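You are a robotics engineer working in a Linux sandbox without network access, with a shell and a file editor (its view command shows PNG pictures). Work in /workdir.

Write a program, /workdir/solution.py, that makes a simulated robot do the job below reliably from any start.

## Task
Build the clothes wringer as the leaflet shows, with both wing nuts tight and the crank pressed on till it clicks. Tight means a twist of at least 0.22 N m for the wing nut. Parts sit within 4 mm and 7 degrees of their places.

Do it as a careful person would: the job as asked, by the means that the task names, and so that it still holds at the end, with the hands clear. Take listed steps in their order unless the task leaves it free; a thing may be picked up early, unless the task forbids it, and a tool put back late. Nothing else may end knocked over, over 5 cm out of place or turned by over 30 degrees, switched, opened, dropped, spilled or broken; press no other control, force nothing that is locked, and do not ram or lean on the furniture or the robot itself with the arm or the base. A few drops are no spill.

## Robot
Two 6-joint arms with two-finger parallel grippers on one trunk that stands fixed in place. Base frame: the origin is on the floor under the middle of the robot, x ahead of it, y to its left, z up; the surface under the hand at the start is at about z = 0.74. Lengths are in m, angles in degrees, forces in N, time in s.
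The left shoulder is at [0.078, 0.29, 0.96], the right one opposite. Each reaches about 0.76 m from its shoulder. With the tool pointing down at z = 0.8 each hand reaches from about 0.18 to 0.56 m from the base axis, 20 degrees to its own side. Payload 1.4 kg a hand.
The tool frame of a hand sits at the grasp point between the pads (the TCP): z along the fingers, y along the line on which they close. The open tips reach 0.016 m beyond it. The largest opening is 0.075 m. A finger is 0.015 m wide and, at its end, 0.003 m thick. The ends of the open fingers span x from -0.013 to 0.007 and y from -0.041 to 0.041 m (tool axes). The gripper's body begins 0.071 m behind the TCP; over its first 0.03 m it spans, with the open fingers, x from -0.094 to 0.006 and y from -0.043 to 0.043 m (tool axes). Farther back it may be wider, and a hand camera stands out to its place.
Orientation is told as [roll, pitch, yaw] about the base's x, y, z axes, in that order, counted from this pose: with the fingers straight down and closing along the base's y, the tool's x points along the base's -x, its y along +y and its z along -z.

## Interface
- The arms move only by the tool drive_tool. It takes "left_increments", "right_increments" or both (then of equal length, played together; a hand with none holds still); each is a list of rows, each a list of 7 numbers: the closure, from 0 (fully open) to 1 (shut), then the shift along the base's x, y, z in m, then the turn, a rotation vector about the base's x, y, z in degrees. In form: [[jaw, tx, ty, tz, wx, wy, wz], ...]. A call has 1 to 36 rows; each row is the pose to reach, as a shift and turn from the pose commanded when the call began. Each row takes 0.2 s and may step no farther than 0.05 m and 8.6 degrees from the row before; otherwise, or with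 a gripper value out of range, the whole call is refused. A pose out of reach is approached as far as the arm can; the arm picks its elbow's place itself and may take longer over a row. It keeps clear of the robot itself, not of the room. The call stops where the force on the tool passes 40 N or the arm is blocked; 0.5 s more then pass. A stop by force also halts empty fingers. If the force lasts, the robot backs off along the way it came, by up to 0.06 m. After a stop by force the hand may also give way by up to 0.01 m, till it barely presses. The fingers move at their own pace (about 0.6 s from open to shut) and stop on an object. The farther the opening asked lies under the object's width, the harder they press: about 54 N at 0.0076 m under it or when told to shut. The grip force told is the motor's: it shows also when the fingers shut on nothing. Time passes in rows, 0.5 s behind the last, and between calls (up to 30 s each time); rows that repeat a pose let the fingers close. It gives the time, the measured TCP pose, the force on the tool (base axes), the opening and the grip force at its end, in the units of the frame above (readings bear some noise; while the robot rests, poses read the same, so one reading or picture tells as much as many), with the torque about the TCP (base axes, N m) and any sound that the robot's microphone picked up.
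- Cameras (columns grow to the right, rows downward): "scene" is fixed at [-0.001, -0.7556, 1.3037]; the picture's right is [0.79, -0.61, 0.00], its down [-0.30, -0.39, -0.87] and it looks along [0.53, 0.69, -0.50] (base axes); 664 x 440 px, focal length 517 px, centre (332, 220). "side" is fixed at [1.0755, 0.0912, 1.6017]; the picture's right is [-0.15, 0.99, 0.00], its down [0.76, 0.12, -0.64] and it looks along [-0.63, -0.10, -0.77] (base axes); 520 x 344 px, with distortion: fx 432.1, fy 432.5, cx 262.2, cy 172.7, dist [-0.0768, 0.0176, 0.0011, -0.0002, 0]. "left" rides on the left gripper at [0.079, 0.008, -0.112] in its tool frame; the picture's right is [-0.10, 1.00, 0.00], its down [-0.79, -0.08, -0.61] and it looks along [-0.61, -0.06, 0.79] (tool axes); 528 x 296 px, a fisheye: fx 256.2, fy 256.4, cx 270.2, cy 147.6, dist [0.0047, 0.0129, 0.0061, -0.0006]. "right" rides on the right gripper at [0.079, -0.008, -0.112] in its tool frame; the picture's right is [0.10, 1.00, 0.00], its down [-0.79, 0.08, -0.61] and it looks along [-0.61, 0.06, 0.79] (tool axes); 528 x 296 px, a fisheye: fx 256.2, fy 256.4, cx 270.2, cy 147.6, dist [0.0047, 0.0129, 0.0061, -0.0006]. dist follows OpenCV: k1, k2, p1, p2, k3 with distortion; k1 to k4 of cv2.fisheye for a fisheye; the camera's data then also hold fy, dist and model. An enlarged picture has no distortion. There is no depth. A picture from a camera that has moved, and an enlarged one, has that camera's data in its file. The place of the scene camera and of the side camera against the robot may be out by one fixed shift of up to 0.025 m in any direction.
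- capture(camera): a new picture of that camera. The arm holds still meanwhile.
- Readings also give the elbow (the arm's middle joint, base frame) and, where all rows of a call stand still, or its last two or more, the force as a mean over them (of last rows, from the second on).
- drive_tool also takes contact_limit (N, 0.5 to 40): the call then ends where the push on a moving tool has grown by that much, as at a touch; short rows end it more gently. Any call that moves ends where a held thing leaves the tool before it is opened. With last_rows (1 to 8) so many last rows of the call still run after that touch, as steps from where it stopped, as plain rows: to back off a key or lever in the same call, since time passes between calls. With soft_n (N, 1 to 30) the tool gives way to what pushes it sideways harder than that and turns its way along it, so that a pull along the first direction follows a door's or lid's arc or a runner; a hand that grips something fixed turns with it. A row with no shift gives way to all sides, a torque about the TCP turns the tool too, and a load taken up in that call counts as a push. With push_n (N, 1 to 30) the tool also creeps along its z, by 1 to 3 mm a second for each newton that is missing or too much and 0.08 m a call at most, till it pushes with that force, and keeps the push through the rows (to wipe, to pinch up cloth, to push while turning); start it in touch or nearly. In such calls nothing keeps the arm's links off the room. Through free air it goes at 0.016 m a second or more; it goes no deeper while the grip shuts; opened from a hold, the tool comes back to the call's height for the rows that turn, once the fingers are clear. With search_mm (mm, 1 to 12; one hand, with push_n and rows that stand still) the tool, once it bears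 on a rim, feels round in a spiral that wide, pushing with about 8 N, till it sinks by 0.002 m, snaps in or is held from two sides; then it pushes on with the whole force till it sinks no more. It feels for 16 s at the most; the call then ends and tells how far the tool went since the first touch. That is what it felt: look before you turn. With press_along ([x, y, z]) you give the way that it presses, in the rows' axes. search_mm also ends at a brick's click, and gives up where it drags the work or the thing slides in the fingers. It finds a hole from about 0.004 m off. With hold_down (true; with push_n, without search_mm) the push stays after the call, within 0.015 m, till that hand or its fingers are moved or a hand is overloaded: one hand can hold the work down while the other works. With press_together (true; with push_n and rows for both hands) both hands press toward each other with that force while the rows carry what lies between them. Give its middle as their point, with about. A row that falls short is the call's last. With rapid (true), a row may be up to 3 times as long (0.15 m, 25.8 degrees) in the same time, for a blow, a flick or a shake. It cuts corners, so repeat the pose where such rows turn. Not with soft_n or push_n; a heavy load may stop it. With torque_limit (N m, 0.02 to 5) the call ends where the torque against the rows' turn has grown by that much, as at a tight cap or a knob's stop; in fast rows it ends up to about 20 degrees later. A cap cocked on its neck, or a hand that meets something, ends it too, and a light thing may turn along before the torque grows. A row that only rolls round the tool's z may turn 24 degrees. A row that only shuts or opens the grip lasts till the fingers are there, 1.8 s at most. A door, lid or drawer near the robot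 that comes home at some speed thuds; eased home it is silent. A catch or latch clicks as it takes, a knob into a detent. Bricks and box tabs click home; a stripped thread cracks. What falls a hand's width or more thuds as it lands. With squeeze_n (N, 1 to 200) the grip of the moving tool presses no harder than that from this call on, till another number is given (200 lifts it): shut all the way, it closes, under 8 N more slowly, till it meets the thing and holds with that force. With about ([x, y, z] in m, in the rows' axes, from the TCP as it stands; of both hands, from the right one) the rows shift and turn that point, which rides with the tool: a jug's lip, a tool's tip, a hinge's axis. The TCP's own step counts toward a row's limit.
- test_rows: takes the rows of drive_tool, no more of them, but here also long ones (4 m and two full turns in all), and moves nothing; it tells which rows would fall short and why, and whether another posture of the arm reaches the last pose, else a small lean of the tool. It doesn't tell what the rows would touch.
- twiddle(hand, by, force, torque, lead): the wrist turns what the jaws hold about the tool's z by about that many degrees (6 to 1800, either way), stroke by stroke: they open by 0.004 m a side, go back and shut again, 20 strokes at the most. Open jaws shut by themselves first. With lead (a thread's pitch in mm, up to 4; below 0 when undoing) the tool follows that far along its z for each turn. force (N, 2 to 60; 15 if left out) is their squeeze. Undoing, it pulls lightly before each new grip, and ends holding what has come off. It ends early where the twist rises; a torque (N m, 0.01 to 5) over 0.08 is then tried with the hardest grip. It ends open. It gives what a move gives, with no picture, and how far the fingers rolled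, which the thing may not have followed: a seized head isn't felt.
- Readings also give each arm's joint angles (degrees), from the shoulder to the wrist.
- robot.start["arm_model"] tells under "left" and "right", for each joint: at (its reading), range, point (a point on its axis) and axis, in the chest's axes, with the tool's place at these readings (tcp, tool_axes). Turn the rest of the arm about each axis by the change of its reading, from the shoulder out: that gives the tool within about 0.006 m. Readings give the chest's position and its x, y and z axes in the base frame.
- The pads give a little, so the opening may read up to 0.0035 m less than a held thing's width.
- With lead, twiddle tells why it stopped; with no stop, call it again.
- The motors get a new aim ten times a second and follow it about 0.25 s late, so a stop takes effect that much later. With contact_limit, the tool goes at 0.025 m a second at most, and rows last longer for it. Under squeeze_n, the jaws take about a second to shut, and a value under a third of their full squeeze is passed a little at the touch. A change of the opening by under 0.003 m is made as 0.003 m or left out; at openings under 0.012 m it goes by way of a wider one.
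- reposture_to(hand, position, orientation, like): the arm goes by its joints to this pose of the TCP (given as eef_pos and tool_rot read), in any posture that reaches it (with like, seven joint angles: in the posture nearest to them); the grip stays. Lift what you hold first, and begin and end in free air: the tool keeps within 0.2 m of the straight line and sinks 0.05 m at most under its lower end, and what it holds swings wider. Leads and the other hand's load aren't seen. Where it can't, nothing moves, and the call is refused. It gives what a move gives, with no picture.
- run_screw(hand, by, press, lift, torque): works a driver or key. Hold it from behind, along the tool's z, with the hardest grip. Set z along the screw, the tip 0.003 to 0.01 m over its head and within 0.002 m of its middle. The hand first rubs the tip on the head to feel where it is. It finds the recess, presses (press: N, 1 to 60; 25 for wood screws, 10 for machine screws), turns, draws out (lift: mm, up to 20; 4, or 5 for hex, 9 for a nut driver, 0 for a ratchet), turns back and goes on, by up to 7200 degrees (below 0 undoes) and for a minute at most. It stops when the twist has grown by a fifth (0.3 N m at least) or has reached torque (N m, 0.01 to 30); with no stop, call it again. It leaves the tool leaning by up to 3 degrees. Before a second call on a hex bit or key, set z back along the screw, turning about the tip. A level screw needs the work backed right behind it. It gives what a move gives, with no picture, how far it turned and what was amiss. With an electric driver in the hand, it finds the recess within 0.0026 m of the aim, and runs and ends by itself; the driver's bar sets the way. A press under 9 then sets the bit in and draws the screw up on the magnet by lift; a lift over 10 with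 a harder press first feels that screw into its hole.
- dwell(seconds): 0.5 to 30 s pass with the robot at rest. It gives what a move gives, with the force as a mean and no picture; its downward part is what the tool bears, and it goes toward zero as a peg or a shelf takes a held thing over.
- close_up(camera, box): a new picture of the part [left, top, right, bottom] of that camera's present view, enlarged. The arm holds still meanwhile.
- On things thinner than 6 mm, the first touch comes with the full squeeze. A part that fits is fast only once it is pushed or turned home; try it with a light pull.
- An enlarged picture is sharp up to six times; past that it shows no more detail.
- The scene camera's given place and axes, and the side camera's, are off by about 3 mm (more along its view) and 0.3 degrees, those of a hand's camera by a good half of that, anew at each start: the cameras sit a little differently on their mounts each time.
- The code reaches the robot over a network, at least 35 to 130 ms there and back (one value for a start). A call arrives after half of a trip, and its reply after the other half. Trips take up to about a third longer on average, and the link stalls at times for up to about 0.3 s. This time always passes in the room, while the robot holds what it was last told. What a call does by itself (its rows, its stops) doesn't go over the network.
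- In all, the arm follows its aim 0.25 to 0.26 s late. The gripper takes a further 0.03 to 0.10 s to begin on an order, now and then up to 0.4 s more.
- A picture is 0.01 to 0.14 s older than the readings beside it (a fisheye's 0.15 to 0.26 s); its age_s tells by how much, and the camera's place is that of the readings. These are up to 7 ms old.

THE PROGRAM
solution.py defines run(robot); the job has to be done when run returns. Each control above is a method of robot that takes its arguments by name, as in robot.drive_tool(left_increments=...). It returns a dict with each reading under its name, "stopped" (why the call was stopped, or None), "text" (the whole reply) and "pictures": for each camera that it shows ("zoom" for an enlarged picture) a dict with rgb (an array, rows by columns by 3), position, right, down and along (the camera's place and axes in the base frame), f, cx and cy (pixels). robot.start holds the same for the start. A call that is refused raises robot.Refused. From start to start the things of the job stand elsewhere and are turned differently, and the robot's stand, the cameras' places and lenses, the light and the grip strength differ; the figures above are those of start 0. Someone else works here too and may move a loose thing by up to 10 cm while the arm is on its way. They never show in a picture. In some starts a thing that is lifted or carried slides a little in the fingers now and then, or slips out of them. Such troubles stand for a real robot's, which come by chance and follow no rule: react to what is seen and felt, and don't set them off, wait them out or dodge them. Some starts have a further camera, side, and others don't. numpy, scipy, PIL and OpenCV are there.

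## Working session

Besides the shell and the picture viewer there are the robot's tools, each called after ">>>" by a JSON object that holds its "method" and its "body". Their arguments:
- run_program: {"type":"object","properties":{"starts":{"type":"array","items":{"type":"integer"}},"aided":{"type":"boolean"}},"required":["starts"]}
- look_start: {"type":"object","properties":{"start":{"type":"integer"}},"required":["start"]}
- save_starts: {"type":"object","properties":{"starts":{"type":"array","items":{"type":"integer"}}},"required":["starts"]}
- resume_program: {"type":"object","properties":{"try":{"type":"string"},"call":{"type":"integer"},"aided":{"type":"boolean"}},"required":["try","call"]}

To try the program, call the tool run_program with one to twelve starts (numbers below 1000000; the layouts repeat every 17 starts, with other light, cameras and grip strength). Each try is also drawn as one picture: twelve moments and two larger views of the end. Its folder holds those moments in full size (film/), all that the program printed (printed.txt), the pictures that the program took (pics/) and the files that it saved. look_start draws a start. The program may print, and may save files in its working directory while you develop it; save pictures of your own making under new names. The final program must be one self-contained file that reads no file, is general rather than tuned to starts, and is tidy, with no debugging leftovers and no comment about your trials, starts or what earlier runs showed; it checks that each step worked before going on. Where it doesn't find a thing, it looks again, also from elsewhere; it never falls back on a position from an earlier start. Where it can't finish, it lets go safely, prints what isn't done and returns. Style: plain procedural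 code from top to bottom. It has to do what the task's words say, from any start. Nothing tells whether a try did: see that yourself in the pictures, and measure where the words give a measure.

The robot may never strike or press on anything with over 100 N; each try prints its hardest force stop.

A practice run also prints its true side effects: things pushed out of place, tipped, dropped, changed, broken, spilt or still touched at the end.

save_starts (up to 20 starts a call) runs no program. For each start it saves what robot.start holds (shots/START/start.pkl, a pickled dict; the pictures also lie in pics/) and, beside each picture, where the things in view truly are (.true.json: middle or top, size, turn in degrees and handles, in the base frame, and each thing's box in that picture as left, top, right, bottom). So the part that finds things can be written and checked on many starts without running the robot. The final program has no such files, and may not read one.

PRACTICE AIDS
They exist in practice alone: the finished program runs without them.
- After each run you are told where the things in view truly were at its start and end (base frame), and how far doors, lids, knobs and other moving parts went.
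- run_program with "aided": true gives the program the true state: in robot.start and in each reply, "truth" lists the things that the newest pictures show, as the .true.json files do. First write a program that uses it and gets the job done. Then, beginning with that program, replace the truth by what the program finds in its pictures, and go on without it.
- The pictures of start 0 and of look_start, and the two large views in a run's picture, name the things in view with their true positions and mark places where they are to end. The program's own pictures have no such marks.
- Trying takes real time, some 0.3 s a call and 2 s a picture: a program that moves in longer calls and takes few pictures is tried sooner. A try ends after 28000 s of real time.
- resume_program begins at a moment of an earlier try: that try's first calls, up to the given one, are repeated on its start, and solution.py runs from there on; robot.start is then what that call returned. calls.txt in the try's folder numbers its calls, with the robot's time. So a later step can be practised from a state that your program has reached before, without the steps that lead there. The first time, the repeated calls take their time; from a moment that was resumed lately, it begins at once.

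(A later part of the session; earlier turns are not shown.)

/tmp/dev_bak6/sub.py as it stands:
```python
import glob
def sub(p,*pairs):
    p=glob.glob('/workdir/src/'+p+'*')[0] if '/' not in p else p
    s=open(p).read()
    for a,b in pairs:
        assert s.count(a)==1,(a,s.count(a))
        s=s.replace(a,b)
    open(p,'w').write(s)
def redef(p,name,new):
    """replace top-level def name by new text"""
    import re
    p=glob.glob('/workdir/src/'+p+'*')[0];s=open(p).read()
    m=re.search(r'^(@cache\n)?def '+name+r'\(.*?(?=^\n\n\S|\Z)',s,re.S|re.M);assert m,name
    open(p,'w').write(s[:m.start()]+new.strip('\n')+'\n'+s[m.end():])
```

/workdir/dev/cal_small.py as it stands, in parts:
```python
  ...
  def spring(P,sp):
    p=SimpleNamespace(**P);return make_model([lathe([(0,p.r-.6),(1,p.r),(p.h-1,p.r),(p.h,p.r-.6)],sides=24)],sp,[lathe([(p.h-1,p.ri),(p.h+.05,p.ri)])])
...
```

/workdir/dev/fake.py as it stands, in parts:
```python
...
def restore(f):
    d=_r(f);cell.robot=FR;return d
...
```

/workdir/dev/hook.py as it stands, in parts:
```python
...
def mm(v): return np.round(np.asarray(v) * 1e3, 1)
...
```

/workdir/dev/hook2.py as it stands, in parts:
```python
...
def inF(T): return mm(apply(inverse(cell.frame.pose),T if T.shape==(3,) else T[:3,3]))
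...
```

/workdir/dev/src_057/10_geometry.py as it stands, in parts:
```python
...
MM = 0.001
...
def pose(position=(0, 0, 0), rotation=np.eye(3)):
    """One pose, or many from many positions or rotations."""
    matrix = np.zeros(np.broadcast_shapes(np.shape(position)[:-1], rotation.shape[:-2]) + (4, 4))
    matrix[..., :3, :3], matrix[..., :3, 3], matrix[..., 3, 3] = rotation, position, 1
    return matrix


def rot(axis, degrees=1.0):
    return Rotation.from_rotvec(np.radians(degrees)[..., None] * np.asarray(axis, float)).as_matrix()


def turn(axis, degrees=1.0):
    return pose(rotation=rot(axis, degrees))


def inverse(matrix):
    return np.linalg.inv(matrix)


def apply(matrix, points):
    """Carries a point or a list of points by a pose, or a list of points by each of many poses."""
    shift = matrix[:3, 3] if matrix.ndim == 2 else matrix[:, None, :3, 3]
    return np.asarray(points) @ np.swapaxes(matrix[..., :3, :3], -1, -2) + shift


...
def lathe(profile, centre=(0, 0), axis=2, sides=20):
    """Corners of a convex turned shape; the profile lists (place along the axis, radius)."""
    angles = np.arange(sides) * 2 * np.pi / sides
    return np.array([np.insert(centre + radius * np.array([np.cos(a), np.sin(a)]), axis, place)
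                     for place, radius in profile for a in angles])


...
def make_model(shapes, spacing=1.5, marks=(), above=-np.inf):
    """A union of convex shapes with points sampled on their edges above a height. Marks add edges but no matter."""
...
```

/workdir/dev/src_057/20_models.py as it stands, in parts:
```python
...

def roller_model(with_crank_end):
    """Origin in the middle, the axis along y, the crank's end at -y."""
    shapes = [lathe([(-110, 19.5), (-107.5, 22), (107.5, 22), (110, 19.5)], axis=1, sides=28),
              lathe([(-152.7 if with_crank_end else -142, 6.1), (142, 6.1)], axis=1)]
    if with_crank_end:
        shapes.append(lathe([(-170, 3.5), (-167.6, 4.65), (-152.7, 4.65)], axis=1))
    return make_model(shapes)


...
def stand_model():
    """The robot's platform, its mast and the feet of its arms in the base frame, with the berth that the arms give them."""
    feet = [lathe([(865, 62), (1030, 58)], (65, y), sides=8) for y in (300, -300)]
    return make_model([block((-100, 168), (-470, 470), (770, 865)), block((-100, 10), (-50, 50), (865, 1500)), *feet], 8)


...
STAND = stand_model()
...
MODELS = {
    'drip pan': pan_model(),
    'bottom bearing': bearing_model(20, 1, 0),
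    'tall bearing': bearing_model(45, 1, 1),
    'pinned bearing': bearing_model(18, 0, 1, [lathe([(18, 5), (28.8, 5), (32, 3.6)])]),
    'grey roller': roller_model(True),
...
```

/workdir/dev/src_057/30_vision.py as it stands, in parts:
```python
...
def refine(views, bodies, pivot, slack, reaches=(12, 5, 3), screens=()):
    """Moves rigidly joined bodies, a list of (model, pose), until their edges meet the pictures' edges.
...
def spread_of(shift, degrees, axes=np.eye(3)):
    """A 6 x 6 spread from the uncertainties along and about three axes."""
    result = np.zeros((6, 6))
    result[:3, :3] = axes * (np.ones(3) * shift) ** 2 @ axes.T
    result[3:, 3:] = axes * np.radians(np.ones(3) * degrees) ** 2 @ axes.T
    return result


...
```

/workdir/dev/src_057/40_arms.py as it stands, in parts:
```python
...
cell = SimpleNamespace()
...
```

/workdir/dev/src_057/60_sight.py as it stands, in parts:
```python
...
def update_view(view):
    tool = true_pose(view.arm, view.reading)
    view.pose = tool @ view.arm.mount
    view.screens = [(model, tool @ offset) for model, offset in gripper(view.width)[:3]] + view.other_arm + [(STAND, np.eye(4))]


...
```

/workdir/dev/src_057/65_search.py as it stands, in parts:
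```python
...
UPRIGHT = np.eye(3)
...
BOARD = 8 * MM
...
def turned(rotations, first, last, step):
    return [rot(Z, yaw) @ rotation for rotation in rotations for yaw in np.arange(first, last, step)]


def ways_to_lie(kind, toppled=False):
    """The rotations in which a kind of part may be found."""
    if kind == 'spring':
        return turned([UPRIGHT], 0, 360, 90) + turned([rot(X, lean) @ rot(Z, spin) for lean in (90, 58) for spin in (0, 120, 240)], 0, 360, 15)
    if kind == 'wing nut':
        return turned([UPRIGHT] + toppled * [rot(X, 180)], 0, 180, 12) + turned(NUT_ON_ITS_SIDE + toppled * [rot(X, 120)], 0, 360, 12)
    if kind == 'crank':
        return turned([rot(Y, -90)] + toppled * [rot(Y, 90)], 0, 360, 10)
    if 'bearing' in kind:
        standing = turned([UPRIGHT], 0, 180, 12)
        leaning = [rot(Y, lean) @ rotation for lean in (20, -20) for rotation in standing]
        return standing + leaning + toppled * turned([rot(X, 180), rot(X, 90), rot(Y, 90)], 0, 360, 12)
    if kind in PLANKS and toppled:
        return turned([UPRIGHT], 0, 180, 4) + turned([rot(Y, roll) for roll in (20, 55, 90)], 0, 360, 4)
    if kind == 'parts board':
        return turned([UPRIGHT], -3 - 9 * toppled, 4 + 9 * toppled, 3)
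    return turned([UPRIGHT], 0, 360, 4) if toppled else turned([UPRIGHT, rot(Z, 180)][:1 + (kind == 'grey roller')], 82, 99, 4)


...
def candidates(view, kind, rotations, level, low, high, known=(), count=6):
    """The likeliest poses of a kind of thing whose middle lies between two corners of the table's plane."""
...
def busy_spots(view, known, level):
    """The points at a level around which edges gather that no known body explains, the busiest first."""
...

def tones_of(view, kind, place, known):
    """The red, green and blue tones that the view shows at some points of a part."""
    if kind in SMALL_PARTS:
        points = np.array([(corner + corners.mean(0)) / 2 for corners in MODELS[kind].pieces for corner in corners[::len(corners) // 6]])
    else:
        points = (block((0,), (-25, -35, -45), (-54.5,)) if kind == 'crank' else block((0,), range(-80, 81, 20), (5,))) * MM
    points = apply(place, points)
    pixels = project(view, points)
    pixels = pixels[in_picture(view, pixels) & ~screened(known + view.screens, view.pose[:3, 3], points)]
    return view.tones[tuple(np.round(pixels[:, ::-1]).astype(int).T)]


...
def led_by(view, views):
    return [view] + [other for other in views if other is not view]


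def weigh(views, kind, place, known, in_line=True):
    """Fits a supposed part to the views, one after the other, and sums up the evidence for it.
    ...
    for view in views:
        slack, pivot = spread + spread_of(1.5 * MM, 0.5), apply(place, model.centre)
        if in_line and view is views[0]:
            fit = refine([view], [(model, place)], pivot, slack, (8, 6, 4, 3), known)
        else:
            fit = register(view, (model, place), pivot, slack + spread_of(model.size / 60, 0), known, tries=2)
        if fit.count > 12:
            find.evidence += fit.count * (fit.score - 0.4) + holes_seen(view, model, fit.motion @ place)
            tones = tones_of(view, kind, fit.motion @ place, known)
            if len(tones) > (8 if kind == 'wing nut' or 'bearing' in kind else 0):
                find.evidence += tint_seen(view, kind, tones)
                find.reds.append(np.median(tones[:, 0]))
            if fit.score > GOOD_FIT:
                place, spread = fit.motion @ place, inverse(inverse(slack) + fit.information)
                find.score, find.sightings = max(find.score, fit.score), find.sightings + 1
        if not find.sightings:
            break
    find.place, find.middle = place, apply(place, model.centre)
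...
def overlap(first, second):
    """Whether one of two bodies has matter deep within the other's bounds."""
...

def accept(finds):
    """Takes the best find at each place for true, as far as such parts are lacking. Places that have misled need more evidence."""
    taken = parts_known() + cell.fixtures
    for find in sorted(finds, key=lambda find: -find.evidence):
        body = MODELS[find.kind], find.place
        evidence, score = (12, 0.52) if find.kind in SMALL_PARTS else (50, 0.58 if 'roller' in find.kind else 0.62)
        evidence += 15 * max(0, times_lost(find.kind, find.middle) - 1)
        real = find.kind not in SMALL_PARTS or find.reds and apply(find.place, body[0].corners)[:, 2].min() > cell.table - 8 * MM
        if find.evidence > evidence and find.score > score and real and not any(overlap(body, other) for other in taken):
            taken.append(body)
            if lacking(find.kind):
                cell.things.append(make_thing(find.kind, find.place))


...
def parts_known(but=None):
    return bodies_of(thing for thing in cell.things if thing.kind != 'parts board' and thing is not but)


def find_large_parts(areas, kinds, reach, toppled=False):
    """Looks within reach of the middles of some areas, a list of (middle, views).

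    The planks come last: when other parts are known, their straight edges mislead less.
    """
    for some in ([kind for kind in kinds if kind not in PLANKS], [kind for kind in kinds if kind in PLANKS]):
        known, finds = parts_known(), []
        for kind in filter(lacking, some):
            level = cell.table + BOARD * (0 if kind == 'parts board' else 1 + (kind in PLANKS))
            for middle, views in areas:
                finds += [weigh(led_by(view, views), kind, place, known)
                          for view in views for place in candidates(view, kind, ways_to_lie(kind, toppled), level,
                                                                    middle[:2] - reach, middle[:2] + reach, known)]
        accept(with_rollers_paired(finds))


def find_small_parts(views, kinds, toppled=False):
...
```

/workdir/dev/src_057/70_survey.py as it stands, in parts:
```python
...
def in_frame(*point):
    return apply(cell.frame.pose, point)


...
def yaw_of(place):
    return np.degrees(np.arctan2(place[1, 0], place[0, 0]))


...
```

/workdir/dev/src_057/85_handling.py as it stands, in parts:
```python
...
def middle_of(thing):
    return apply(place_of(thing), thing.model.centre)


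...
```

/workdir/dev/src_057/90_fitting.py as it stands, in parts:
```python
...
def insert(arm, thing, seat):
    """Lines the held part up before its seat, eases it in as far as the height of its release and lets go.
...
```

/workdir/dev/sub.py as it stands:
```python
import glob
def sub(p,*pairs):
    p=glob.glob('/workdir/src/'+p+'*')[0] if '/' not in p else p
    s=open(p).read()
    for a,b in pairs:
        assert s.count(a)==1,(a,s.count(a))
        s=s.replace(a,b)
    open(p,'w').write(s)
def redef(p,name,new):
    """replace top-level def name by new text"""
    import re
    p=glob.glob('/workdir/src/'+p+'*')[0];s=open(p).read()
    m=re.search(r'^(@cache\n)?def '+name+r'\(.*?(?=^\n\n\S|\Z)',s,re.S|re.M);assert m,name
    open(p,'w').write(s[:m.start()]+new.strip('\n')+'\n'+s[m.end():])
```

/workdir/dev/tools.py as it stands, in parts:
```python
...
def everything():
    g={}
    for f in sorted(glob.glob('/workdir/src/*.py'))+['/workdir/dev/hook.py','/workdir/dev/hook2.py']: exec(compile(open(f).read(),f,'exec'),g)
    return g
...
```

View /workdir/v/a.png

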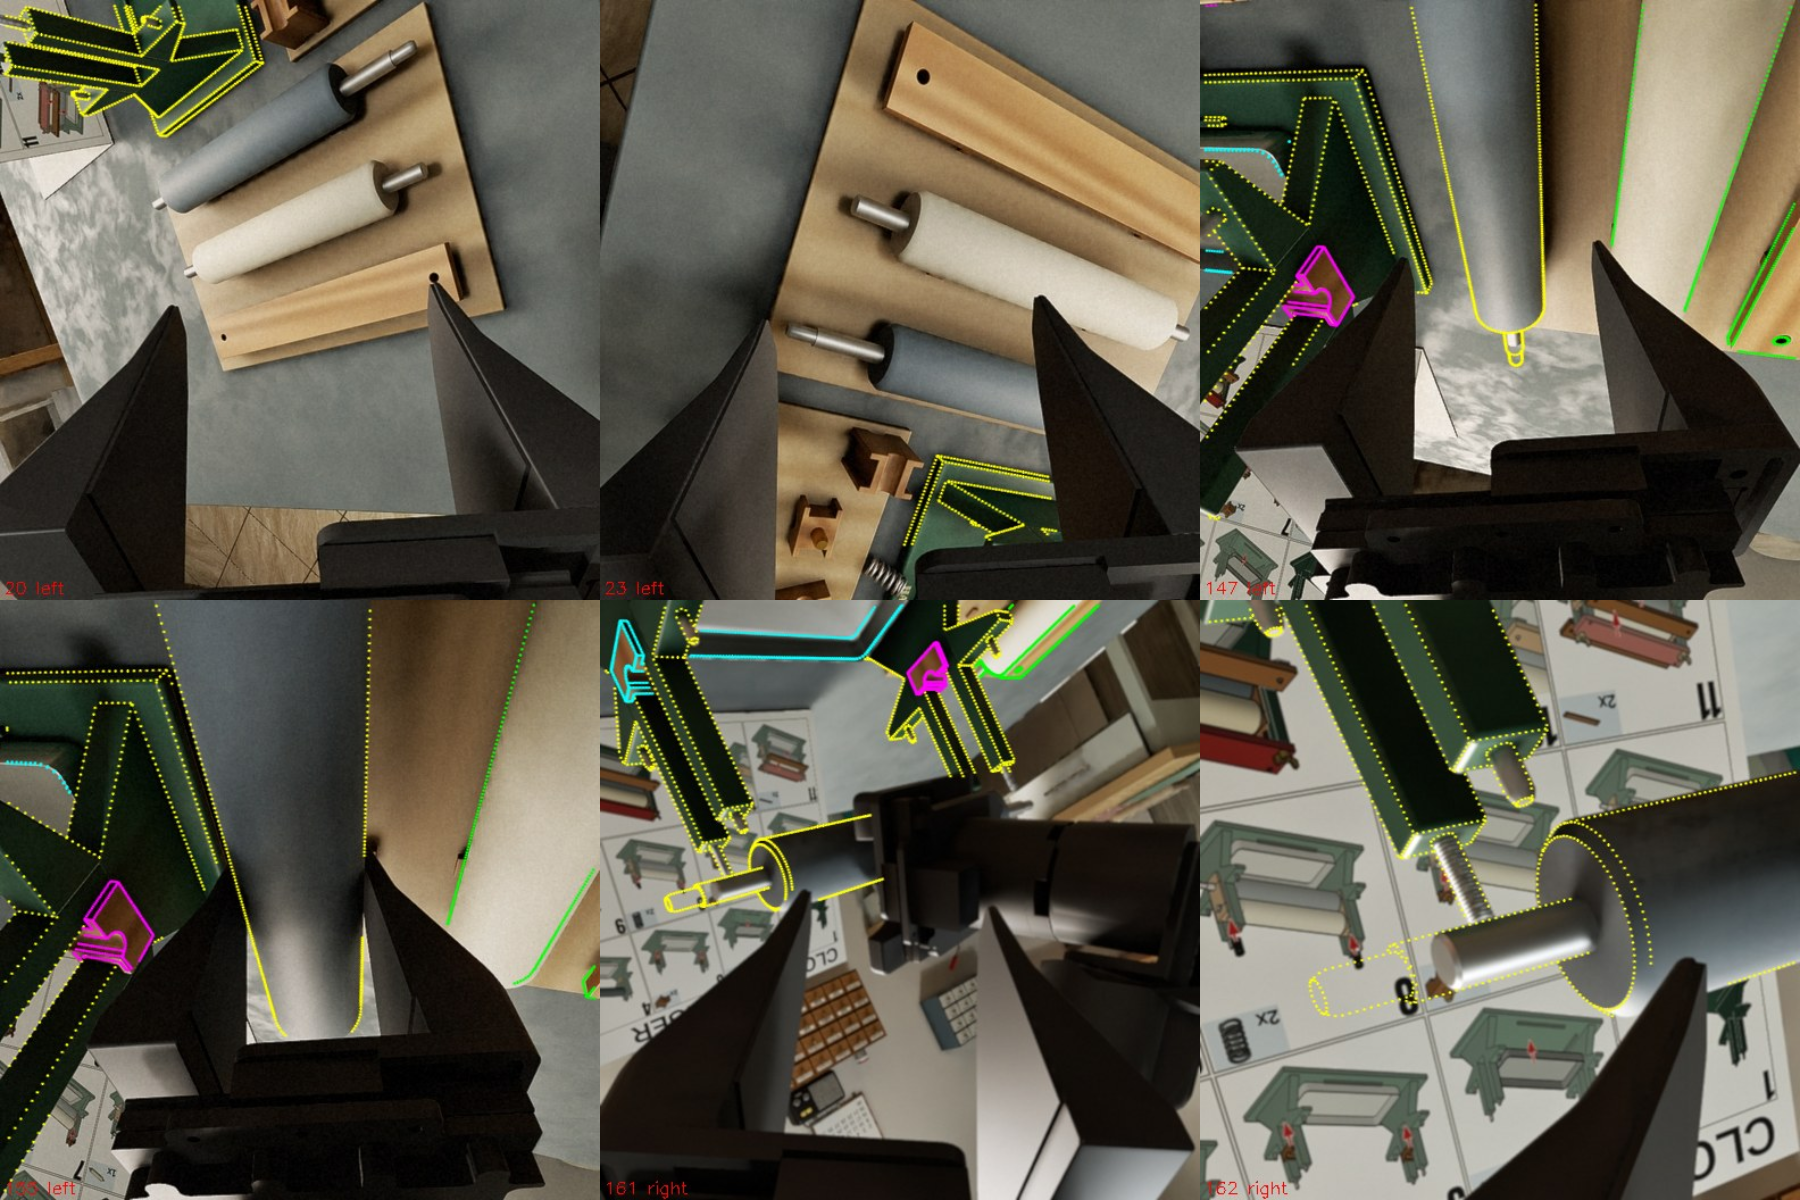

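View /workdir/v/b.png

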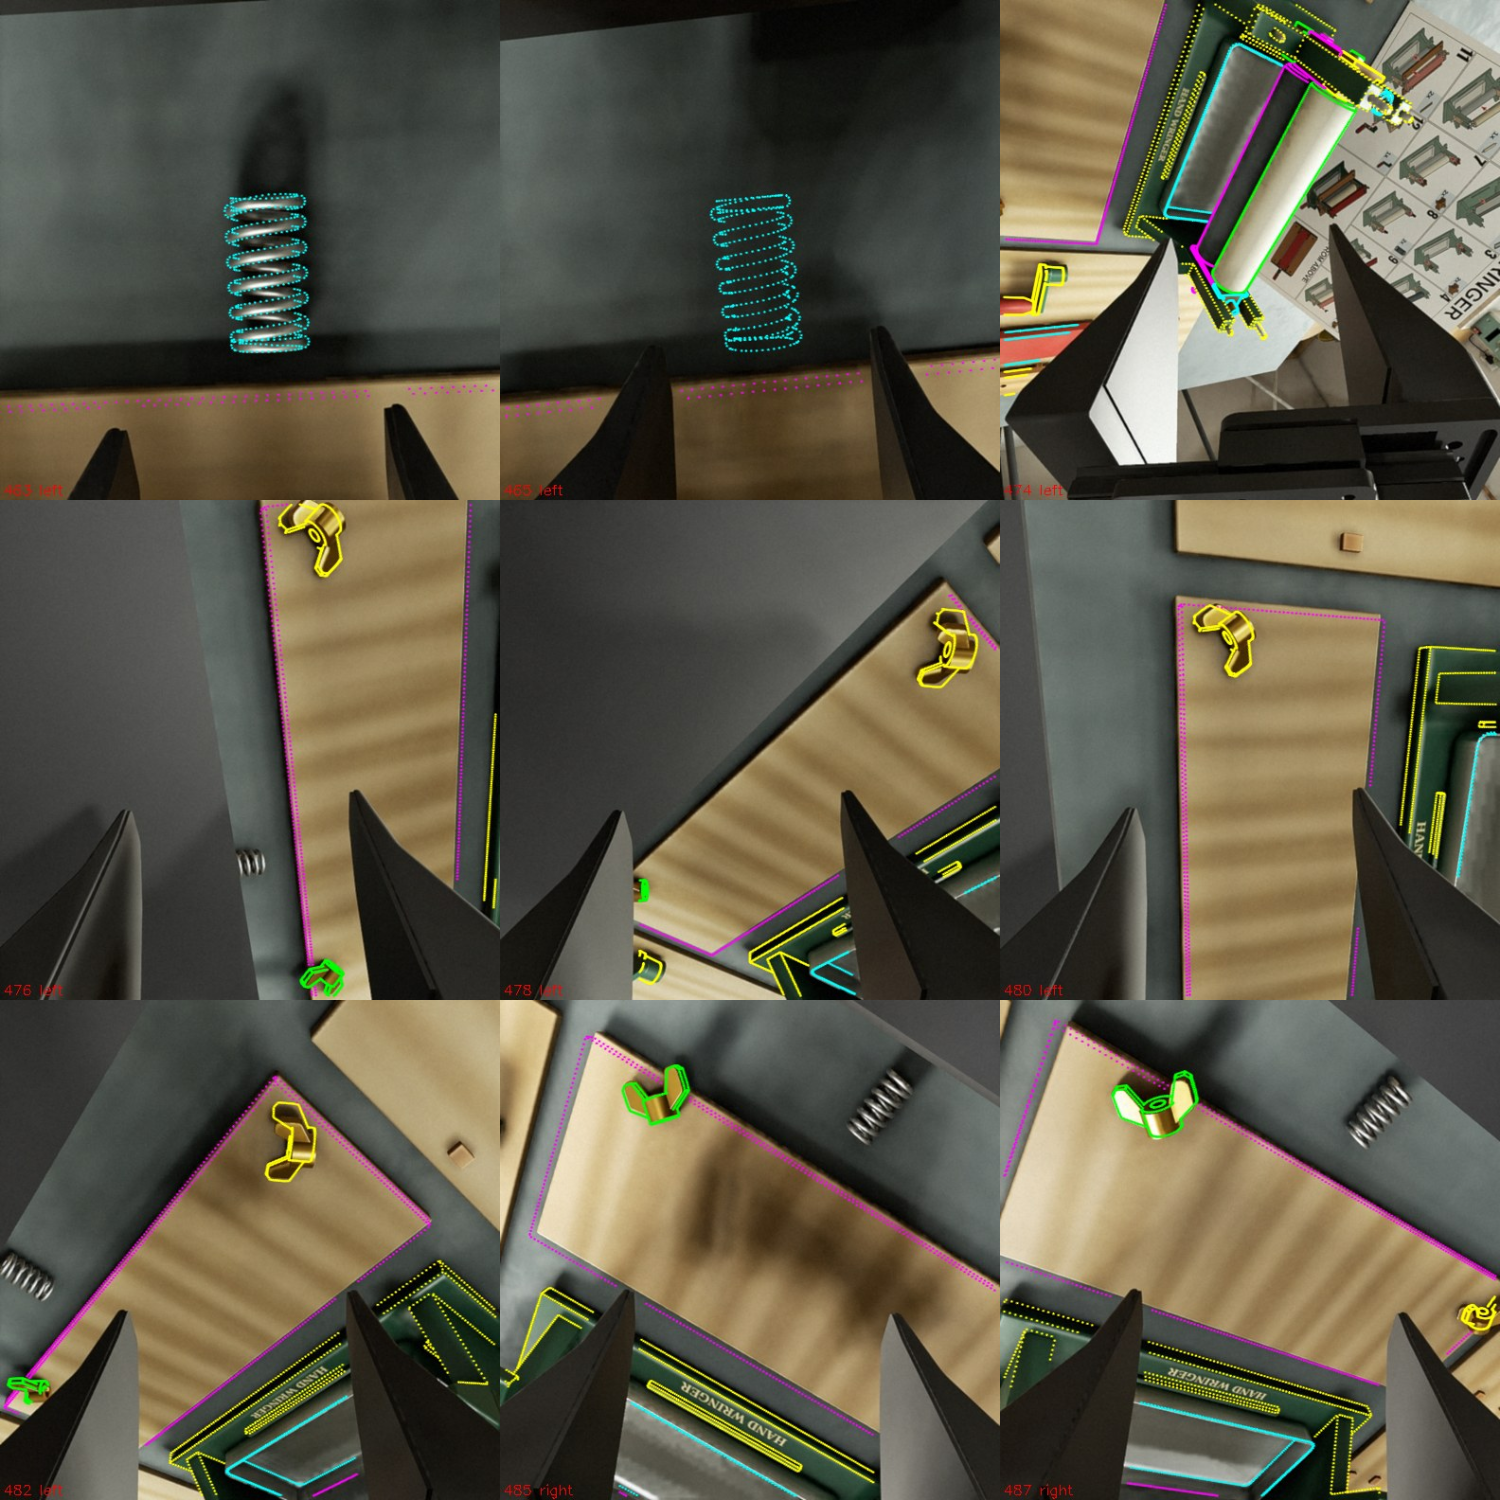

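```bash
cd /workdir; cat > dev/u9.py <<'E'
import sys;sys.path.insert(0,'/workdir/dev')
from tools import *
g=everything();globals().update(g)
R='/workdir/runs/057_start125/st/%04d.pkl'
views=[restore(R%n)['views'][0] for n in (20,23)]
d=restore(R%36)
for v in views: v.arm=cell.arms[0];update_view(v)
known=parts_known();middle=in_frame(-0.07,0.32,0);kind='grey roller'
print([t.kind for t in cell.things])
for view in views:
    for place in candidates(view,kind,ways_to_lie(kind),cell.table+BOARD,middle[:2]-0.17,middle[:2]+0.17,known):
        f=weigh(led_by(view,views),kind,place,known);print(inF(f.middle),round(yaw_of(f.place)),round(f.evidence),round(f.score,2),f.sightings)
        if f.score>.55:
            f=weigh(led_by(view,views),kind,f.place@turn(Z,180),known);print('     flipped',inF(f.middle),round(yaw_of(f.place)),round(f.evidence),round(f.score,2),f.sightings)
E
cat > dev/u10.py <<'E'
import sys;sys.path.insert(0,'/workdir/dev')
from tools import *
g=everything();globals().update(g)
R='/workdir/runs/057_start128/st/%04d.pkl'
views=[restore(R%n)['views'][0] for n in (485,487)]
d=restore(R%487)
for v in views: v.arm=cell.arms[1];update_view(v)
def acc(finds):
    taken=parts_known()+cell.fixtures
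    for f in sorted(finds,key=lambda f:-f.evidence)[:6]:
        body=MODELS[f.kind],f.place
        print(f.kind,inF(f.middle),round(f.evidence),round(f.score,2),f.sightings,len(f.reds),'low',mm(apply(f.place,body[0].corners)[:,2].min()-cell.table),[i for i,o in enumerate(taken) if overlap(body,o)],len(taken),mm(apply(f.place,body[0].corners)[:,0].min()))
g['accept']=acc
print(mm(STAND.corners.max(0)),mm(cell.frame.pose[:3,3]))
for v in views: print([inF(s) for s in busy_spots(v,parts_known(),cell.table+.02)])
find_small_parts(views,['spring'])
E
export OMP_NUM_THREADS=1; python3 dev/u9.py & python3 dev/u10.py > /tmp/u10.txt; wait; cat /tmp/u10.txt; grep -n "STAND =" -A3 src/20_models.py; grep -n "def near_limit" -A6 src/*.py
```

```text
['frame']
[-73.  299.2  27.1] -90 -3 0.67 2
     flipped [-44.7 299.2  26.3] 90 7 0.71 2
[-45.1 299.   26.9] 90 6 0.7 2
     flipped [-72.6 299.3  26.3] -90 1 0.67 2
[-63.4 217.9  32.2] -90 94 0.65 2
     flipped [-34.  219.1  30.3] 91 100 0.74 2
[-34.3 218.5  31.1] 90 96 0.72 2
     flipped [-62.7 219.2  31.2] -89 110 0.73 2
[-45.1 299.   26.9] 90 6 0.7 2
     flipped [-72.6 299.3  26.3] -90 1 0.67 2
[-63.5 217.5  32.2] -91 93 0.65 2
     flipped [-34.  219.   30.1] 91 100 0.74 2
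[-49.7 298.7  29.6] 91 -5 0.68 2
     flipped [-72.2 298.2  26.4] -89 1 0.67 2
[-72.4 298.2  26.7] -89 0 0.67 2
     flipped [-43.9 298.   25.6] 91 7 0.71 2
[-142.4  377.2   24.7] -89 -92 0.57 2
     flipped [-115.1  377.4   26.4] 90 -94 0.54 2
[-83.4 378.1  30. ] 94 -60 0.0 0
[-116.9  377.    33.6] 90 -94 0.51 2
[-111.4  378.4   30. ] -86 -66 0.0 0
[ 168.  470. 1500.] [453.6 -43.5 741.5]
[array([-269.8,  -22.2,   19.9]), array([-177.2,  -39.3,   20. ]), array([-173.3,   29.7,   20. ]), array([-235.2, -182.4,   19.9]), array([-166.4,  -64.6,   20. ]), array([-72.7,  24.6,  20. ]), array([-180.5,  -23.9,   20. ]), array([-184.4,   11. ,   20. ]), array([-243.9, -113.6,   19.9]), array([-248.1,  -97.7,   19.9]), array([-213.9,   38.6,   19.9]), array([-199.6,   -3.7,   20. ])]
[array([-267.5,  -34.3,   19.9]), array([-247. , -107.2,   19.9]), array([-270. , -115.1,   19.9]), array([-251.9, -117.3,   19.9]), array([-242.1, -161.9,   19.9]), array([-245.2, -126.1,   19.9]), array([-229.4, -130.6,   19.9]), array([-101. , -146.3,   20. ]), array([-73.2, -29.9,  20. ]), array([-72.5,  20.4,  20. ]), array([ 42.5, 173.7,  20. ])]
spring [-271.6  -23.7   15.9] 16 0.49 2 2 low 6.6 [] 19 165.0
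spring [-269.3  -26.4   12.3] 16 0.5 2 2 low 3.7 [] 19 167.1
spring [-277.5  -21.6    8.5] 15 0.5 2 2 low -0.5 [] 19 158.9
spring [-271.4  -24.1   14.7] 13 0.47 2 2 low 5.5 [] 19 165.2
spring [-277.6  -22.6   10.1] 11 0.48 2 2 low 1.6 [] 19 158.7
spring [-273.7  -23.2   11.6] 10 0.49 2 2 low 2.9 [] 19 162.9
137:STAND = stand_model()
138-WRIST = make_model([block((-40, 38), (-38, 38), (-38, 110)), block((-104, -40), (-36, 36), (25, 112))], 5)
139-FOREARM = make_model([block((-85, 42), (-42, 42), (-35, 225))], 6)
140-LEAFLET = make_model([prism([(115, 0), (265, 290), (400, 290), (400, 0)], -290, 290, axis=1)], 12)
src/75_grips.py:205:def near_limit():
src/75_grips.py-206-    """How near to the robot a part may be handled: no nearer than the parts are laid out, for there the table ends."""
src/75_grips.py-207-    return cell.frame.pose[0, 3] - 0.24
src/75_grips.py-208-
src/75_grips.py-209-
src/75_grips.py-210-def meeting_places(thing):
src/75_grips.py-211-    """The poses in free air in which a part can go from one hand to the other."""
```

```bash
cd /workdir; ls runs/*/st/002[0-4].pkl keep/*/st/002[0-4].pkl 2>/dev/null | tr '\n' ' '; cat > dev/u10.py <<'E'
import sys;sys.path.insert(0,'/workdir/dev')
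from tools import *
g=everything();globals().update(g)
R='/workdir/runs/057_start128/st/%04d.pkl'
def acc(finds):
    taken=parts_known()+cell.fixtures
    for f in sorted(finds,key=lambda f:-f.evidence)[:3]:
        body=MODELS[f.kind],f.place
        if f.evidence>4: print('  ',f.kind,inF(f.middle),round(f.evidence),round(f.score,2),f.sightings,len(f.reds),'low',mm(apply(f.place,body[0].corners)[:,2].min()-cell.table),[i for i,o in enumerate(taken) if overlap(body,o)],flush=True)
g['accept']=acc
for pair in [(476,478),(480,482),(578,580),(583,585),(587,589),(592,594),(596,598),(602,604),(606,608),(651,653),(655,657),(660,662),(665,667),(679,681),(683,685),(688,690),(693,695),(704,706),(708,710),(713,715)][int(sys.argv[1])::2]:
    views=[restore(R%n)['views'][0] for n in pair]
    for v in views: v.arm=cell.arms[v.arm.name=='right'];update_view(v)
    cell.things=[t for t in cell.things if not(t.kind=='spring' and t.holder is None)]
    print(pair,flush=True);find_small_parts(views,['spring'])
E
export OMP_NUM_THREADS=1; timeout 200 python3 dev/u10.py 0 > /tmp/a.txt 2>&1 & timeout 200 python3 dev/u10.py 1 > /tmp/b.txt 2>&1; wait; cat /tmp/a.txt /tmp/b.txt; grep -E "spring" runs/057_start120/out.txt | grep -vE "fit r|fit l" | cut -c1-130; grep -A3 "TAKE . spring" runs/057_start120/out.txt | cut -c1-100
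```

```text
runs/056_start108/st/0021.pkl runs/056_start108/st/0024.pkl runs/056_start110/st/0021.pkl runs/056_start110/st/0023.pkl runs/056_start113/st/0021.pkl runs/056_start113/st/0023.pkl runs/057_start125/st/0020.pkl runs/057_start125/st/0023.pkl (476, 478)
(578, 580)
   spring [180.7 152.7  19.4] 9 0.47 2 2 low 3.6 [18]
   spring [184.9 159.3  21.3] 7 0.44 2 2 low 5.9 [18]
   spring [498.8  76.   19.9] 4 0.49 1 2 low 4.9 []
(587, 589)
(596, 598)
   spring [479.5 438.1  20.7] 7 0.51 1 1 low 5.0 []
   spring [479.2 438.2  20.9] 6 0.5 1 1 low 5.2 []
(606, 608)
(655, 657)
(665, 667)
(683, 685)
   spring [-65.9 -35.7  22.3] 4 0.44 1 1 low 7.1 []
(693, 695)
(708, 710)
(480, 482)
   spring [-271.   -13.8   15.1] 7 0.52 1 1 low 6.6 []
   spring [-271.8  -13.4   15.2] 6 0.51 1 1 low 6.8 []
   spring [-272.   -14.4   14.3] 6 0.5 1 1 low 5.5 []
(583, 585)
(592, 594)
(602, 604)
   spring [ 462.2 -220.4   20.9] 6 0.47 1 1 low 6.0 []
   spring [ 462.3 -220.4   20.9] 6 0.46 1 1 low 5.9 []
(651, 653)
   spring [  -5.7 -137.6    9. ] 5 0.45 2 2 low -0.1 [0]
   spring [240.9 -67.   19.3] 4 0.46 1 1 low 4.1 [18]
(660, 662)
(679, 681)
   spring [184.1 -90.1  21.4] 5 0.46 1 1 low 6.2 [18]
(688, 690)
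   spring [-62.6 -32.5  19.9] 5 0.46 1 2 low 4.8 [0]
(704, 706)
   spring [-63.2 -30.5  13.9] 9 0.49 1 2 low 4.6 [0]
   spring [-58.7 -14.2  16.7] 6 0.46 2 2 low 7.1 []
(713, 715)
   spring [-56.4 -30.2  16.7] 9 0.49 2 2 low 2.8 [0]
   spring [-57.1 -33.5  20.8] 6 0.49 1 2 low 5.6 []
   spring [315.8 103.3  21.3] 4 0.64 1 1 low 6.3 [18]
[373 653s] TAKE l spring [-179.8   38.2   23. ] w17 tilt30 yaw-43 [-0.1  0.1 31.7]
spring: the spring is not where it was
[387 675s] SEARCH spring
[393 686s] TAKE r spring [-253.1   14.     8.1] w17 tilt12 yaw-177 [-3.5 -2.  29.8]
[404 723s] INSERT r spring [  0. 126. 153.] h10 tilt81 yaw0
[426 756s] == CK spring wall 2104 cpu 310
[427 770s] TAKE l spring [-75.1 -32.9  19. ] w17 tilt43 yaw-4 [ 0.   0.  26.6]
spring: the spring is not where it was
[440 791s] SEARCH spring
[449 817s] TAKE r spring [-143.1  119.7   20.5] w17 tilt50 yaw34 [ 0.1  0.1 31.7]
spring: the spring is not where it was
[461 848s] SEARCH spring
[466 859s] TAKE l spring [-56.8  25.7  21.5] w17 tilt50 yaw-2 [ 4.4 -2.5 10.8]
spring: the spring is not where it was
[478 891s] SEARCH spring
[489 942s] TAKE r spring [-145.5  105.6   23.8] w17 tilt30 yaw45 [-0.1  0.1 31.7]
[500 963s] INSERT r spring [   0. -126.  153.] h2 tilt33 yaw2
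spring: something holds the spring back
[573 1088s] TAKE r spring [-199.3  -37.5   23.2] w17 tilt30 yaw90 [-0.  -0.1 31.7]
[585 1114s] INSERT r spring [   0. -126.  153.] h5 tilt31 yaw31
[601 1140s] == CK spring wall 2917 cpu 471
[373 653s] TAKE l spring [-179.8   38.2   23. ] w17 tilt30 yaw-43 [-0.1  0.1 31.7]
[376 656s]  fit l spring 0.50 n247 x6 e30 [ 8.1 -5.6 -3.6] [ 2.1 -0.2 -0.7]
[376 656s]  fit l spring 0.48 n306 x1 e34 BOLD [ 3.3 -1.1 -1. ] [-0.2  1.4  8.2]
[378 661s]  fit l spring 0.11 n240 x47 e-79 [-3.7 -1.3 -4.3] [-0.3  0.2  0.1]
--
[393 686s] TAKE r spring [-253.1   14.     8.1] w17 tilt12 yaw-177 [-3.5 -2.  29.8]
[396 708s]  fit r spring 0.59 n301 x4 e66 [ 1.3 -1.2  4.4] [-1.8 -4.5 -1.6]
[396 708s]  fit r spring 0.60 n292 x1 e68 BOLD [ 1.2 -1.   4.3] [-10.7  -4.7  -1.7]
[398 712s]  fit r spring 0.59 n312 x1 e69 [ 0.  -0.2 -0.7] [-1.7  0.8  0.1]
--
[427 770s] TAKE l spring [-75.1 -32.9  19. ] w17 tilt43 yaw-4 [ 0.   0.  26.6]
[431 777s]  fit l spring 0.28 n323 x6 e-33 [-0.6  2.   9.2] [-0.9 -3.1  1. ]
[431 777s]  fit l spring 0.40 n275 x9 e6 BOLD [6.3 2.1 6.1] [ -2.9 -28.4  -1.7]
spring: the spring is not where it was
--
[449 817s] TAKE r spring [-143.1  119.7   20.5] w17 tilt50 yaw34 [ 0.1  0.1 31.7]
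[452 833s]  fit r spring 0.23 n298 x16 e-49 [ -0.  -17.8  -0.1] [-3.  -0.4 -1.7]
[452 833s]  fit r spring 0.43 n245 x26 e7 BOLD [ -1.4 -12.1  -3.5] [-48.3   8.3  -9.4]
spring: the spring is not where it was
--
[466 859s] TAKE l spring [-56.8  25.7  21.5] w17 tilt50 yaw-2 [ 4.4 -2.5 10.8]
[469 878s]  fit l spring 0.41 n50 x23 e-6 [  1.3   9.9 -15.2] [ 3.6 -6.8 -6.3]
[469 878s]  fit l spring 0.80 n32 x18 e8 BOLD [  5.6   8.  -19.4] [ -2.9 -34.2   0.7]
spring: the spring is not where it was
--
[489 942s] TAKE r spring [-145.5  105.6   23.8] w17 tilt30 yaw45 [-0.1  0.1 31.7]
[492 947s]  fit r spring 0.48 n257 x6 e25 [ 3.7  5.1 -5.2] [-2.2  4.1 -1.2]
[492 947s]  fit r spring 0.47 n288 x1 e29 BOLD [ 0.2  1.4 -3.7] [-5.4  5.  -9.4]
[494 952s]  fit r spring 0.52 n258 x3 e39 [ 0.1  1.4 -1.1] [-1.   0.6 -0.8]
--
[573 1088s] TAKE r spring [-199.3  -37.5   23.2] w17 tilt30 yaw90 [-0.  -0.1 31.7]
[577 1099s]  fit r spring 0.56 n312 x1 e58 [ 3.  -1.7  1.3] [-0.7  0.3  0.6]
[577 1099s]  fit r spring 0.51 n238 x3 e32 BOLD [ 2.7  8.2 -7.7] [-9.1 -0.1  7.9]
[579 1103s]  fit r spring 0.58 n310 x0 e66 [ 0.4  0.4 -0.3] [-0.   0.1  1.9]
```

```bash
cd /workdir; ls runs/057_start120/st | grep -E "^0(3[89]|4[4-8])" | tr '\n' ' '; cat > dev/u10.py <<'E'
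import sys;sys.path.insert(0,'/workdir/dev')
from tools import *
g=everything();globals().update(g)
import re
R='/workdir/runs/057_start120/st/%04d.pkl'
def acc(finds):
    taken=parts_known()+cell.fixtures
    for f in sorted(finds,key=lambda f:-f.evidence)[:8]:
        body=MODELS[f.kind],f.place
        if f.evidence>8: print('  ',f.kind,inF(f.middle),round(f.evidence),round(f.score,2),f.sightings,len(f.reds),'low',mm(apply(f.place,body[0].corners)[:,2].min()-cell.table),[i for i,o in enumerate(taken) if overlap(body,o)],round(f.place[2,2],2),flush=True)
g['accept']=acc
N=sorted(int(f[-8:-4]) for f in glob.glob('/workdir/runs/057_start120/st/0*.pkl'))
for a,b in ((387,393),(440,449),(461,466),(478,489)):
  S=[n for n in N if a<n<=b]
  for pair in zip(S[::2],S[1::2]):
    views=[restore(R%n)['views'][0] for n in pair]
    for v in views: v.arm=cell.arms[v.arm.name=='right'];update_view(v)
    cell.things=[t for t in cell.things if not(t.kind=='spring' and t.holder is None and np.linalg.norm(inF(middle_of(t))[:2]-(-253,14))>20)]
    g['lacking']=lambda k:1
    print(pair,flush=True);find_small_parts(views,['spring'])
E
cat > dev/u9.py <<'E'
import sys;sys.path.insert(0,'/workdir/dev')
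from tools import *
g=everything();globals().update(g)
def shaft(crank):
    shapes=[lathe([(-152.7 if crank else -142, 6.1), (-112, 6.1)], axis=1)]
    if crank: shapes.append(lathe([(-170, 3.5), (-167.6, 4.65), (-152.7, 4.65)], axis=1))
    return make_model(shapes)
STUB=make_model([lathe([(-152.7,6.1),(-146,6.1)],axis=1),lathe([(-170, 3.5), (-167.6, 4.65), (-152.7, 4.65)], axis=1)])
LONG,SHORT=shaft(1),shaft(0)
for run,ns in (('057_start125',(20,23)),('056_start108',(21,24)),('056_start110',(21,23)),('056_start113',(21,23))):
    R='/workdir/runs/'+run+'/st/%04d.pkl'
    views=[restore(R%n)['views'][0] for n in ns]
    for v in views: v.arm=cell.arms[0];update_view(v)
    known=parts_known();middle=in_frame(-0.07,0.32,0);kind='grey roller'
    finds=[weigh(led_by(view,views),kind,place,known) for view in views for place in candidates(view,kind,ways_to_lie(kind),cell.table+BOARD,middle[:2]-0.17,middle[:2]+0.17,known)]
    print(run,sorted({(round(f.evidence),round(yaw_of(f.place))) for f in finds if f.evidence>40})[::-1])
    f=max(finds,key=lambda f:f.evidence)
    for place in (f.place,f.place@turn(Z,180)):
        out=[]
        for v in views:
            p=refine([v],[(MODELS['cream roller'],place)],place[:3,3],spread_of(2*MM,1),(6,4,3),known).motion@place
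            for m in (STUB,LONG,SHORT):
                r=refine([v],[(m,p)],apply(p,m.centre),spread_of(1*MM,1),(4,3),known+[(MODELS['cream roller'],p)]*(m is STUB));out.append('%.2f n%.0f'%(r.score,r.count))
            out.append('|')
        print('  ',round(yaw_of(place)),*out,flush=True)
E
export OMP_NUM_THREADS=1; timeout 250 python3 dev/u10.py > /tmp/a.txt 2>&1 & timeout 250 python3 dev/u9.py; wait; cat /tmp/a.txt
```

```text
0387.pkl 0391.pkl 0393.pkl 0396.pkl 0398.pkl 0440.pkl 0443.pkl 0445.pkl 0447.pkl 0449.pkl 0452.pkl 0461.pkl 0464.pkl 0466.pkl 0469.pkl 0478.pkl 0481.pkl 0483.pkl 0486.pkl 0488.pkl 057_start125 [(96, 90), (94, -91), (92, -91)]
   90 0.20 n9 0.23 n18 0.26 n12 | 0.00 n0 0.00 n0 0.00 n0 |
   -90 0.44 n20 0.59 n30 0.55 n17 | 0.49 n23 0.61 n35 0.51 n21 |
056_start108 [(108, -90), (93, 90), (88, 90), (80, -91), (67, 90), (64, -90), (54, 90)]
   -90 0.56 n20 0.69 n30 0.56 n17 | 0.37 n24 0.58 n36 0.56 n21 |
   90 0.09 n9 0.16 n18 0.21 n12 | 0.00 n0 0.00 n0 0.00 n0 |
056_start110 [(89, -90), (64, 90), (52, 89)]
   -90 0.28 n25 0.36 n38 0.39 n22 | 0.63 n39 0.73 n59 0.55 n33 |
   90 0.21 n10 0.16 n21 0.15 n15 | 0.00 n0 0.00 n0 0.00 n0 |
056_start113 [(40, -88)]
   -88 0.35 n25 0.50 n38 0.54 n22 | 0.27 n20 0.37 n40 0.30 n36 |
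   92 0.53 n2 0.31 n7 0.26 n6 | 0.00 n0 0.00 n0 0.00 n0 |
(391, 393)
   spring [-73.6 -32.5  19.9] 27 0.56 2 2 low 4.8 [] 0.53
   spring [-74.1 -31.4  19.2] 27 0.54 2 2 low 4.2 [] 0.52
   spring [-73.7 -23.7  20.1] 26 0.54 2 2 low 5.3 [] 0.5
   spring [-151.8  100.3   24.3] 19 0.5 2 2 low 8.7 [] 1.0
   spring [-152.    99.9   24. ] 18 0.49 2 2 low 8.4 [] 1.0
   spring [-152.2   99.5   23.5] 17 0.5 2 2 low 8.0 [] 1.0
(443, 445)
(447, 449)
   spring [-72.   17.5  19.7] 25 0.55 2 2 low 4.9 [] 0.51
(464, 466)
   spring [-146.   104.4   19.3] 25 0.51 2 2 low 3.9 [] 1.0
   spring [-144.5  105.9   24.4] 24 0.51 2 2 low 8.8 [] 1.0
   spring [-143.5  104.9   23. ] 23 0.51 2 2 low 7.6 [] 1.0
   spring [-147.   103.7   22.2] 20 0.51 2 2 low 6.4 [] 1.0
(481, 483)
   spring [-147.5  106.1   22.9] 13 0.51 1 1 low 7.5 [] 1.0
   spring [-147.5  106.6   22.9] 13 0.5 1 1 low 7.5 [] 1.0
   spring [-147.5  106.5   20.8] 12 0.49 1 1 low 5.2 [] 1.0
(486, 488)
   spring [-146.8  104.2   21.9] 34 0.54 2 2 low 6.7 [] 1.0
   spring [-147.   104.2   23.6] 34 0.54 2 2 low 8.2 [] 1.0
   spring [-144.3  105.6   24.1] 32 0.54 2 2 low 8.8 [] 1.0
   spring [-144.7  106.2   24.6] 30 0.54 2 2 low 9.4 [] 1.0
   spring [-146.3  104.1   22.3] 28 0.53 2 2 low 6.8 [] 1.0
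   spring [-145.4  106.5   23.6] 25 0.54 2 2 low 7.8 [] 1.0
```

```bash
cd /workdir; python3 - <<'E'
import sys; sys.path.insert(0,'/workdir/dev')
from sub import *
sub('20',("""        shapes.append(lathe([(-170, 3.5), (-167.6, 4.65), (-152.7, 4.65)], axis=1))
    return make_model(shapes)
""","""        shapes.append(crank_end())
    return make_model(shapes)
"""),
("""def roller_model(with_crank_end):
""","""def crank_end():
    return lathe([(-170, 3.5), (-167.6, 4.65), (-152.7, 4.65)], axis=1)


def roller_model(with_crank_end):
"""),
("""STAND = stand_model()
""","""CRANK_END = make_model([lathe([(-152.7, 6.1), (-146, 6.1)], axis=1), crank_end()])
STAND = stand_model()
"""))
sub('65',("turned([UPRIGHT, rot(Z, 180)][:1 + (kind == 'grey roller')], 82, 99, 4)","turned([UPRIGHT], 82, 99, 4)"),
("""def tones_of(view, kind, place, known):
""","""def crank_end_seen(view, place, known):
    \"\"\"Evidence from the grey roller's longer end, whose faint edges count for little among all its others.\"\"\"
    screens = known + [(MODELS['cream roller'], place)]
    fit = refine([view], [(CRANK_END, place)], apply(place, CRANK_END.centre), spread_of(MM, 1), (4, 3), screens)
    return 3 * fit.count * (fit.score - 0.25)


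def tones_of(view, kind, place, known):
"""),
("""            tones = tones_of(view, kind, fit.motion @ place, known)
""","""            if kind == 'grey roller':
                find.evidence += crank_end_seen(view, fit.motion @ place, known)
            tones = tones_of(view, kind, fit.motion @ place, known)
"""),
("""            for middle, views in areas:
                finds += [weigh(led_by(view, views), kind, place, known)
                          for view in views for place in candidates(view, kind, ways_to_lie(kind, toppled), level,
                                                                    middle[:2] - reach, middle[:2] + reach, known)]
""","""            ends = [np.eye(4)] + [turn(Z, 180)] * (kind == 'grey roller')
            for middle, views in areas:
                for view in views:
                    places = candidates(view, kind, ways_to_lie(kind, toppled), level, middle[:2] - reach, middle[:2] + reach, known)
                    finds += [weigh(led_by(view, views), kind, place @ end, known) for place in places for end in ends]
"""),
("""def accept(finds):
""","""def over_lettering(point):
    \"\"\"Whether a point lies over the name on the frame's base, whose row of letters looks much like a spring.\"\"\"
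    return (np.abs(apply(inverse(cell.frame.pose), point)[:2] - (-0.068, 0)) < (0.016, 0.055)).all()


def accept(finds):
"""),
("""        evidence += 15 * max(0, times_lost""","""        if find.kind == 'spring':
            evidence, score = evidence + 25 * over_lettering(find.middle), 0.47
        evidence += 15 * max(0, times_lost"""))
E
cat > dev/u9.py <<'E'
import sys;sys.path.insert(0,'/workdir/dev')
from tools import *
g=everything();globals().update(g)
real=g['with_rollers_paired']
def show(finds):
    for k in ('grey roller','cream roller'): print('  ',k,sorted({(round(f.evidence),round(yaw_of(f.place)),round(inF(f.middle)[1])) for f in finds if f.evidence>25 and f.kind==k})[::-1])
    return real(finds)
g['with_rollers_paired']=show
for run,ns in (('057_start125',(20,23)),('056_start108',(21,24)),('056_start110',(21,23)),('056_start113',(21,23)))[int(sys.argv[1])::2]:
    R='/workdir/runs/'+run+'/st/%04d.pkl'
    views=[restore(R%n)['views'][0] for n in ns]
    for v in views: v.arm=cell.arms[0];update_view(v)
    print(run);t=time.process_time()
    find_large_parts([(in_frame(-0.07,0.32,0),views)],['grey roller','cream roller'],0.17)
    print([(t.kind,inF(middle_of(t)),round(yaw_of(t.pose))) for t in cell.things[1:]],round(time.process_time()-t))
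E
export OMP_NUM_THREADS=1; timeout 250 python3 dev/u9.py 0 > /tmp/a.txt 2>&1 & timeout 250 python3 dev/u9.py 1; wait; cat /tmp/a.txt | cut -c1-250
```

```text
056_start108
   grey roller [(147, -90, 219), (147, -90, 218), (124, -90, 220), (92, -91, 216), (89, 90, 219), (85, 90, 218), (74, -90, 298), (73, 90, 217), (73, 89, 222), (66, -90, 299), (60, 90, 298), (51, 90, 298), (48, 90, 300), (47, 90, 300), (47, -90, 300), (35, -90, 298)]
   cream roller [(106, 90, 298), (102, 90, 299), (98, 90, 298), (97, 90, 300)]
   grey roller []
   cream roller []
[('grey roller', array([-62.4, 219.3,  30.1]), -90), ('cream roller', array([-65.8, 298.2,  24.7]), 90)] 5
056_start113
   grey roller [(104, -89, 211), (71, -88, 218), (47, 91, 211), (37, 93, 216)]
   cream roller [(55, 92, 297), (42, 92, 297)]
   grey roller []
   cream roller []
[('grey roller', array([-62.8, 211.4,  31. ]), -89), ('cream roller', array([-61. , 297.3,  26.4]), 92)] 3
057_start125
   grey roller [(147, -89, 219), (127, -91, 218), (124, -91, 218), (95, 91, 219), (93, 90, 218), (88, 90, 218)]
   cream roller [(105, 90, 299), (104, 90, 299), (100, 90, 299), (47, 90, 299), (33, 90, 219)]
   grey roller []
   cream roller []
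[('grey roller', array([-62.9, 219.3,  31.1]), -89), ('cream roller', array([-62.8, 299.2,  25.1]), 90)] 5
056_start110
   grey roller [(153, -90, 218), (117, -91, 216), (64, 90, 218), (50, 89, 216), (41, -90, 222)]
   cream roller [(63, 90, 218), (61, 90, 302), (56, 89, 217), (30, 89, 220)]
   grey roller []
   cream roller []
[('grey roller', array([-65.4, 217.7,  32.7]), -90), ('cream roller', array([-64.5, 302.1,  29.4]), 90)] 3
```

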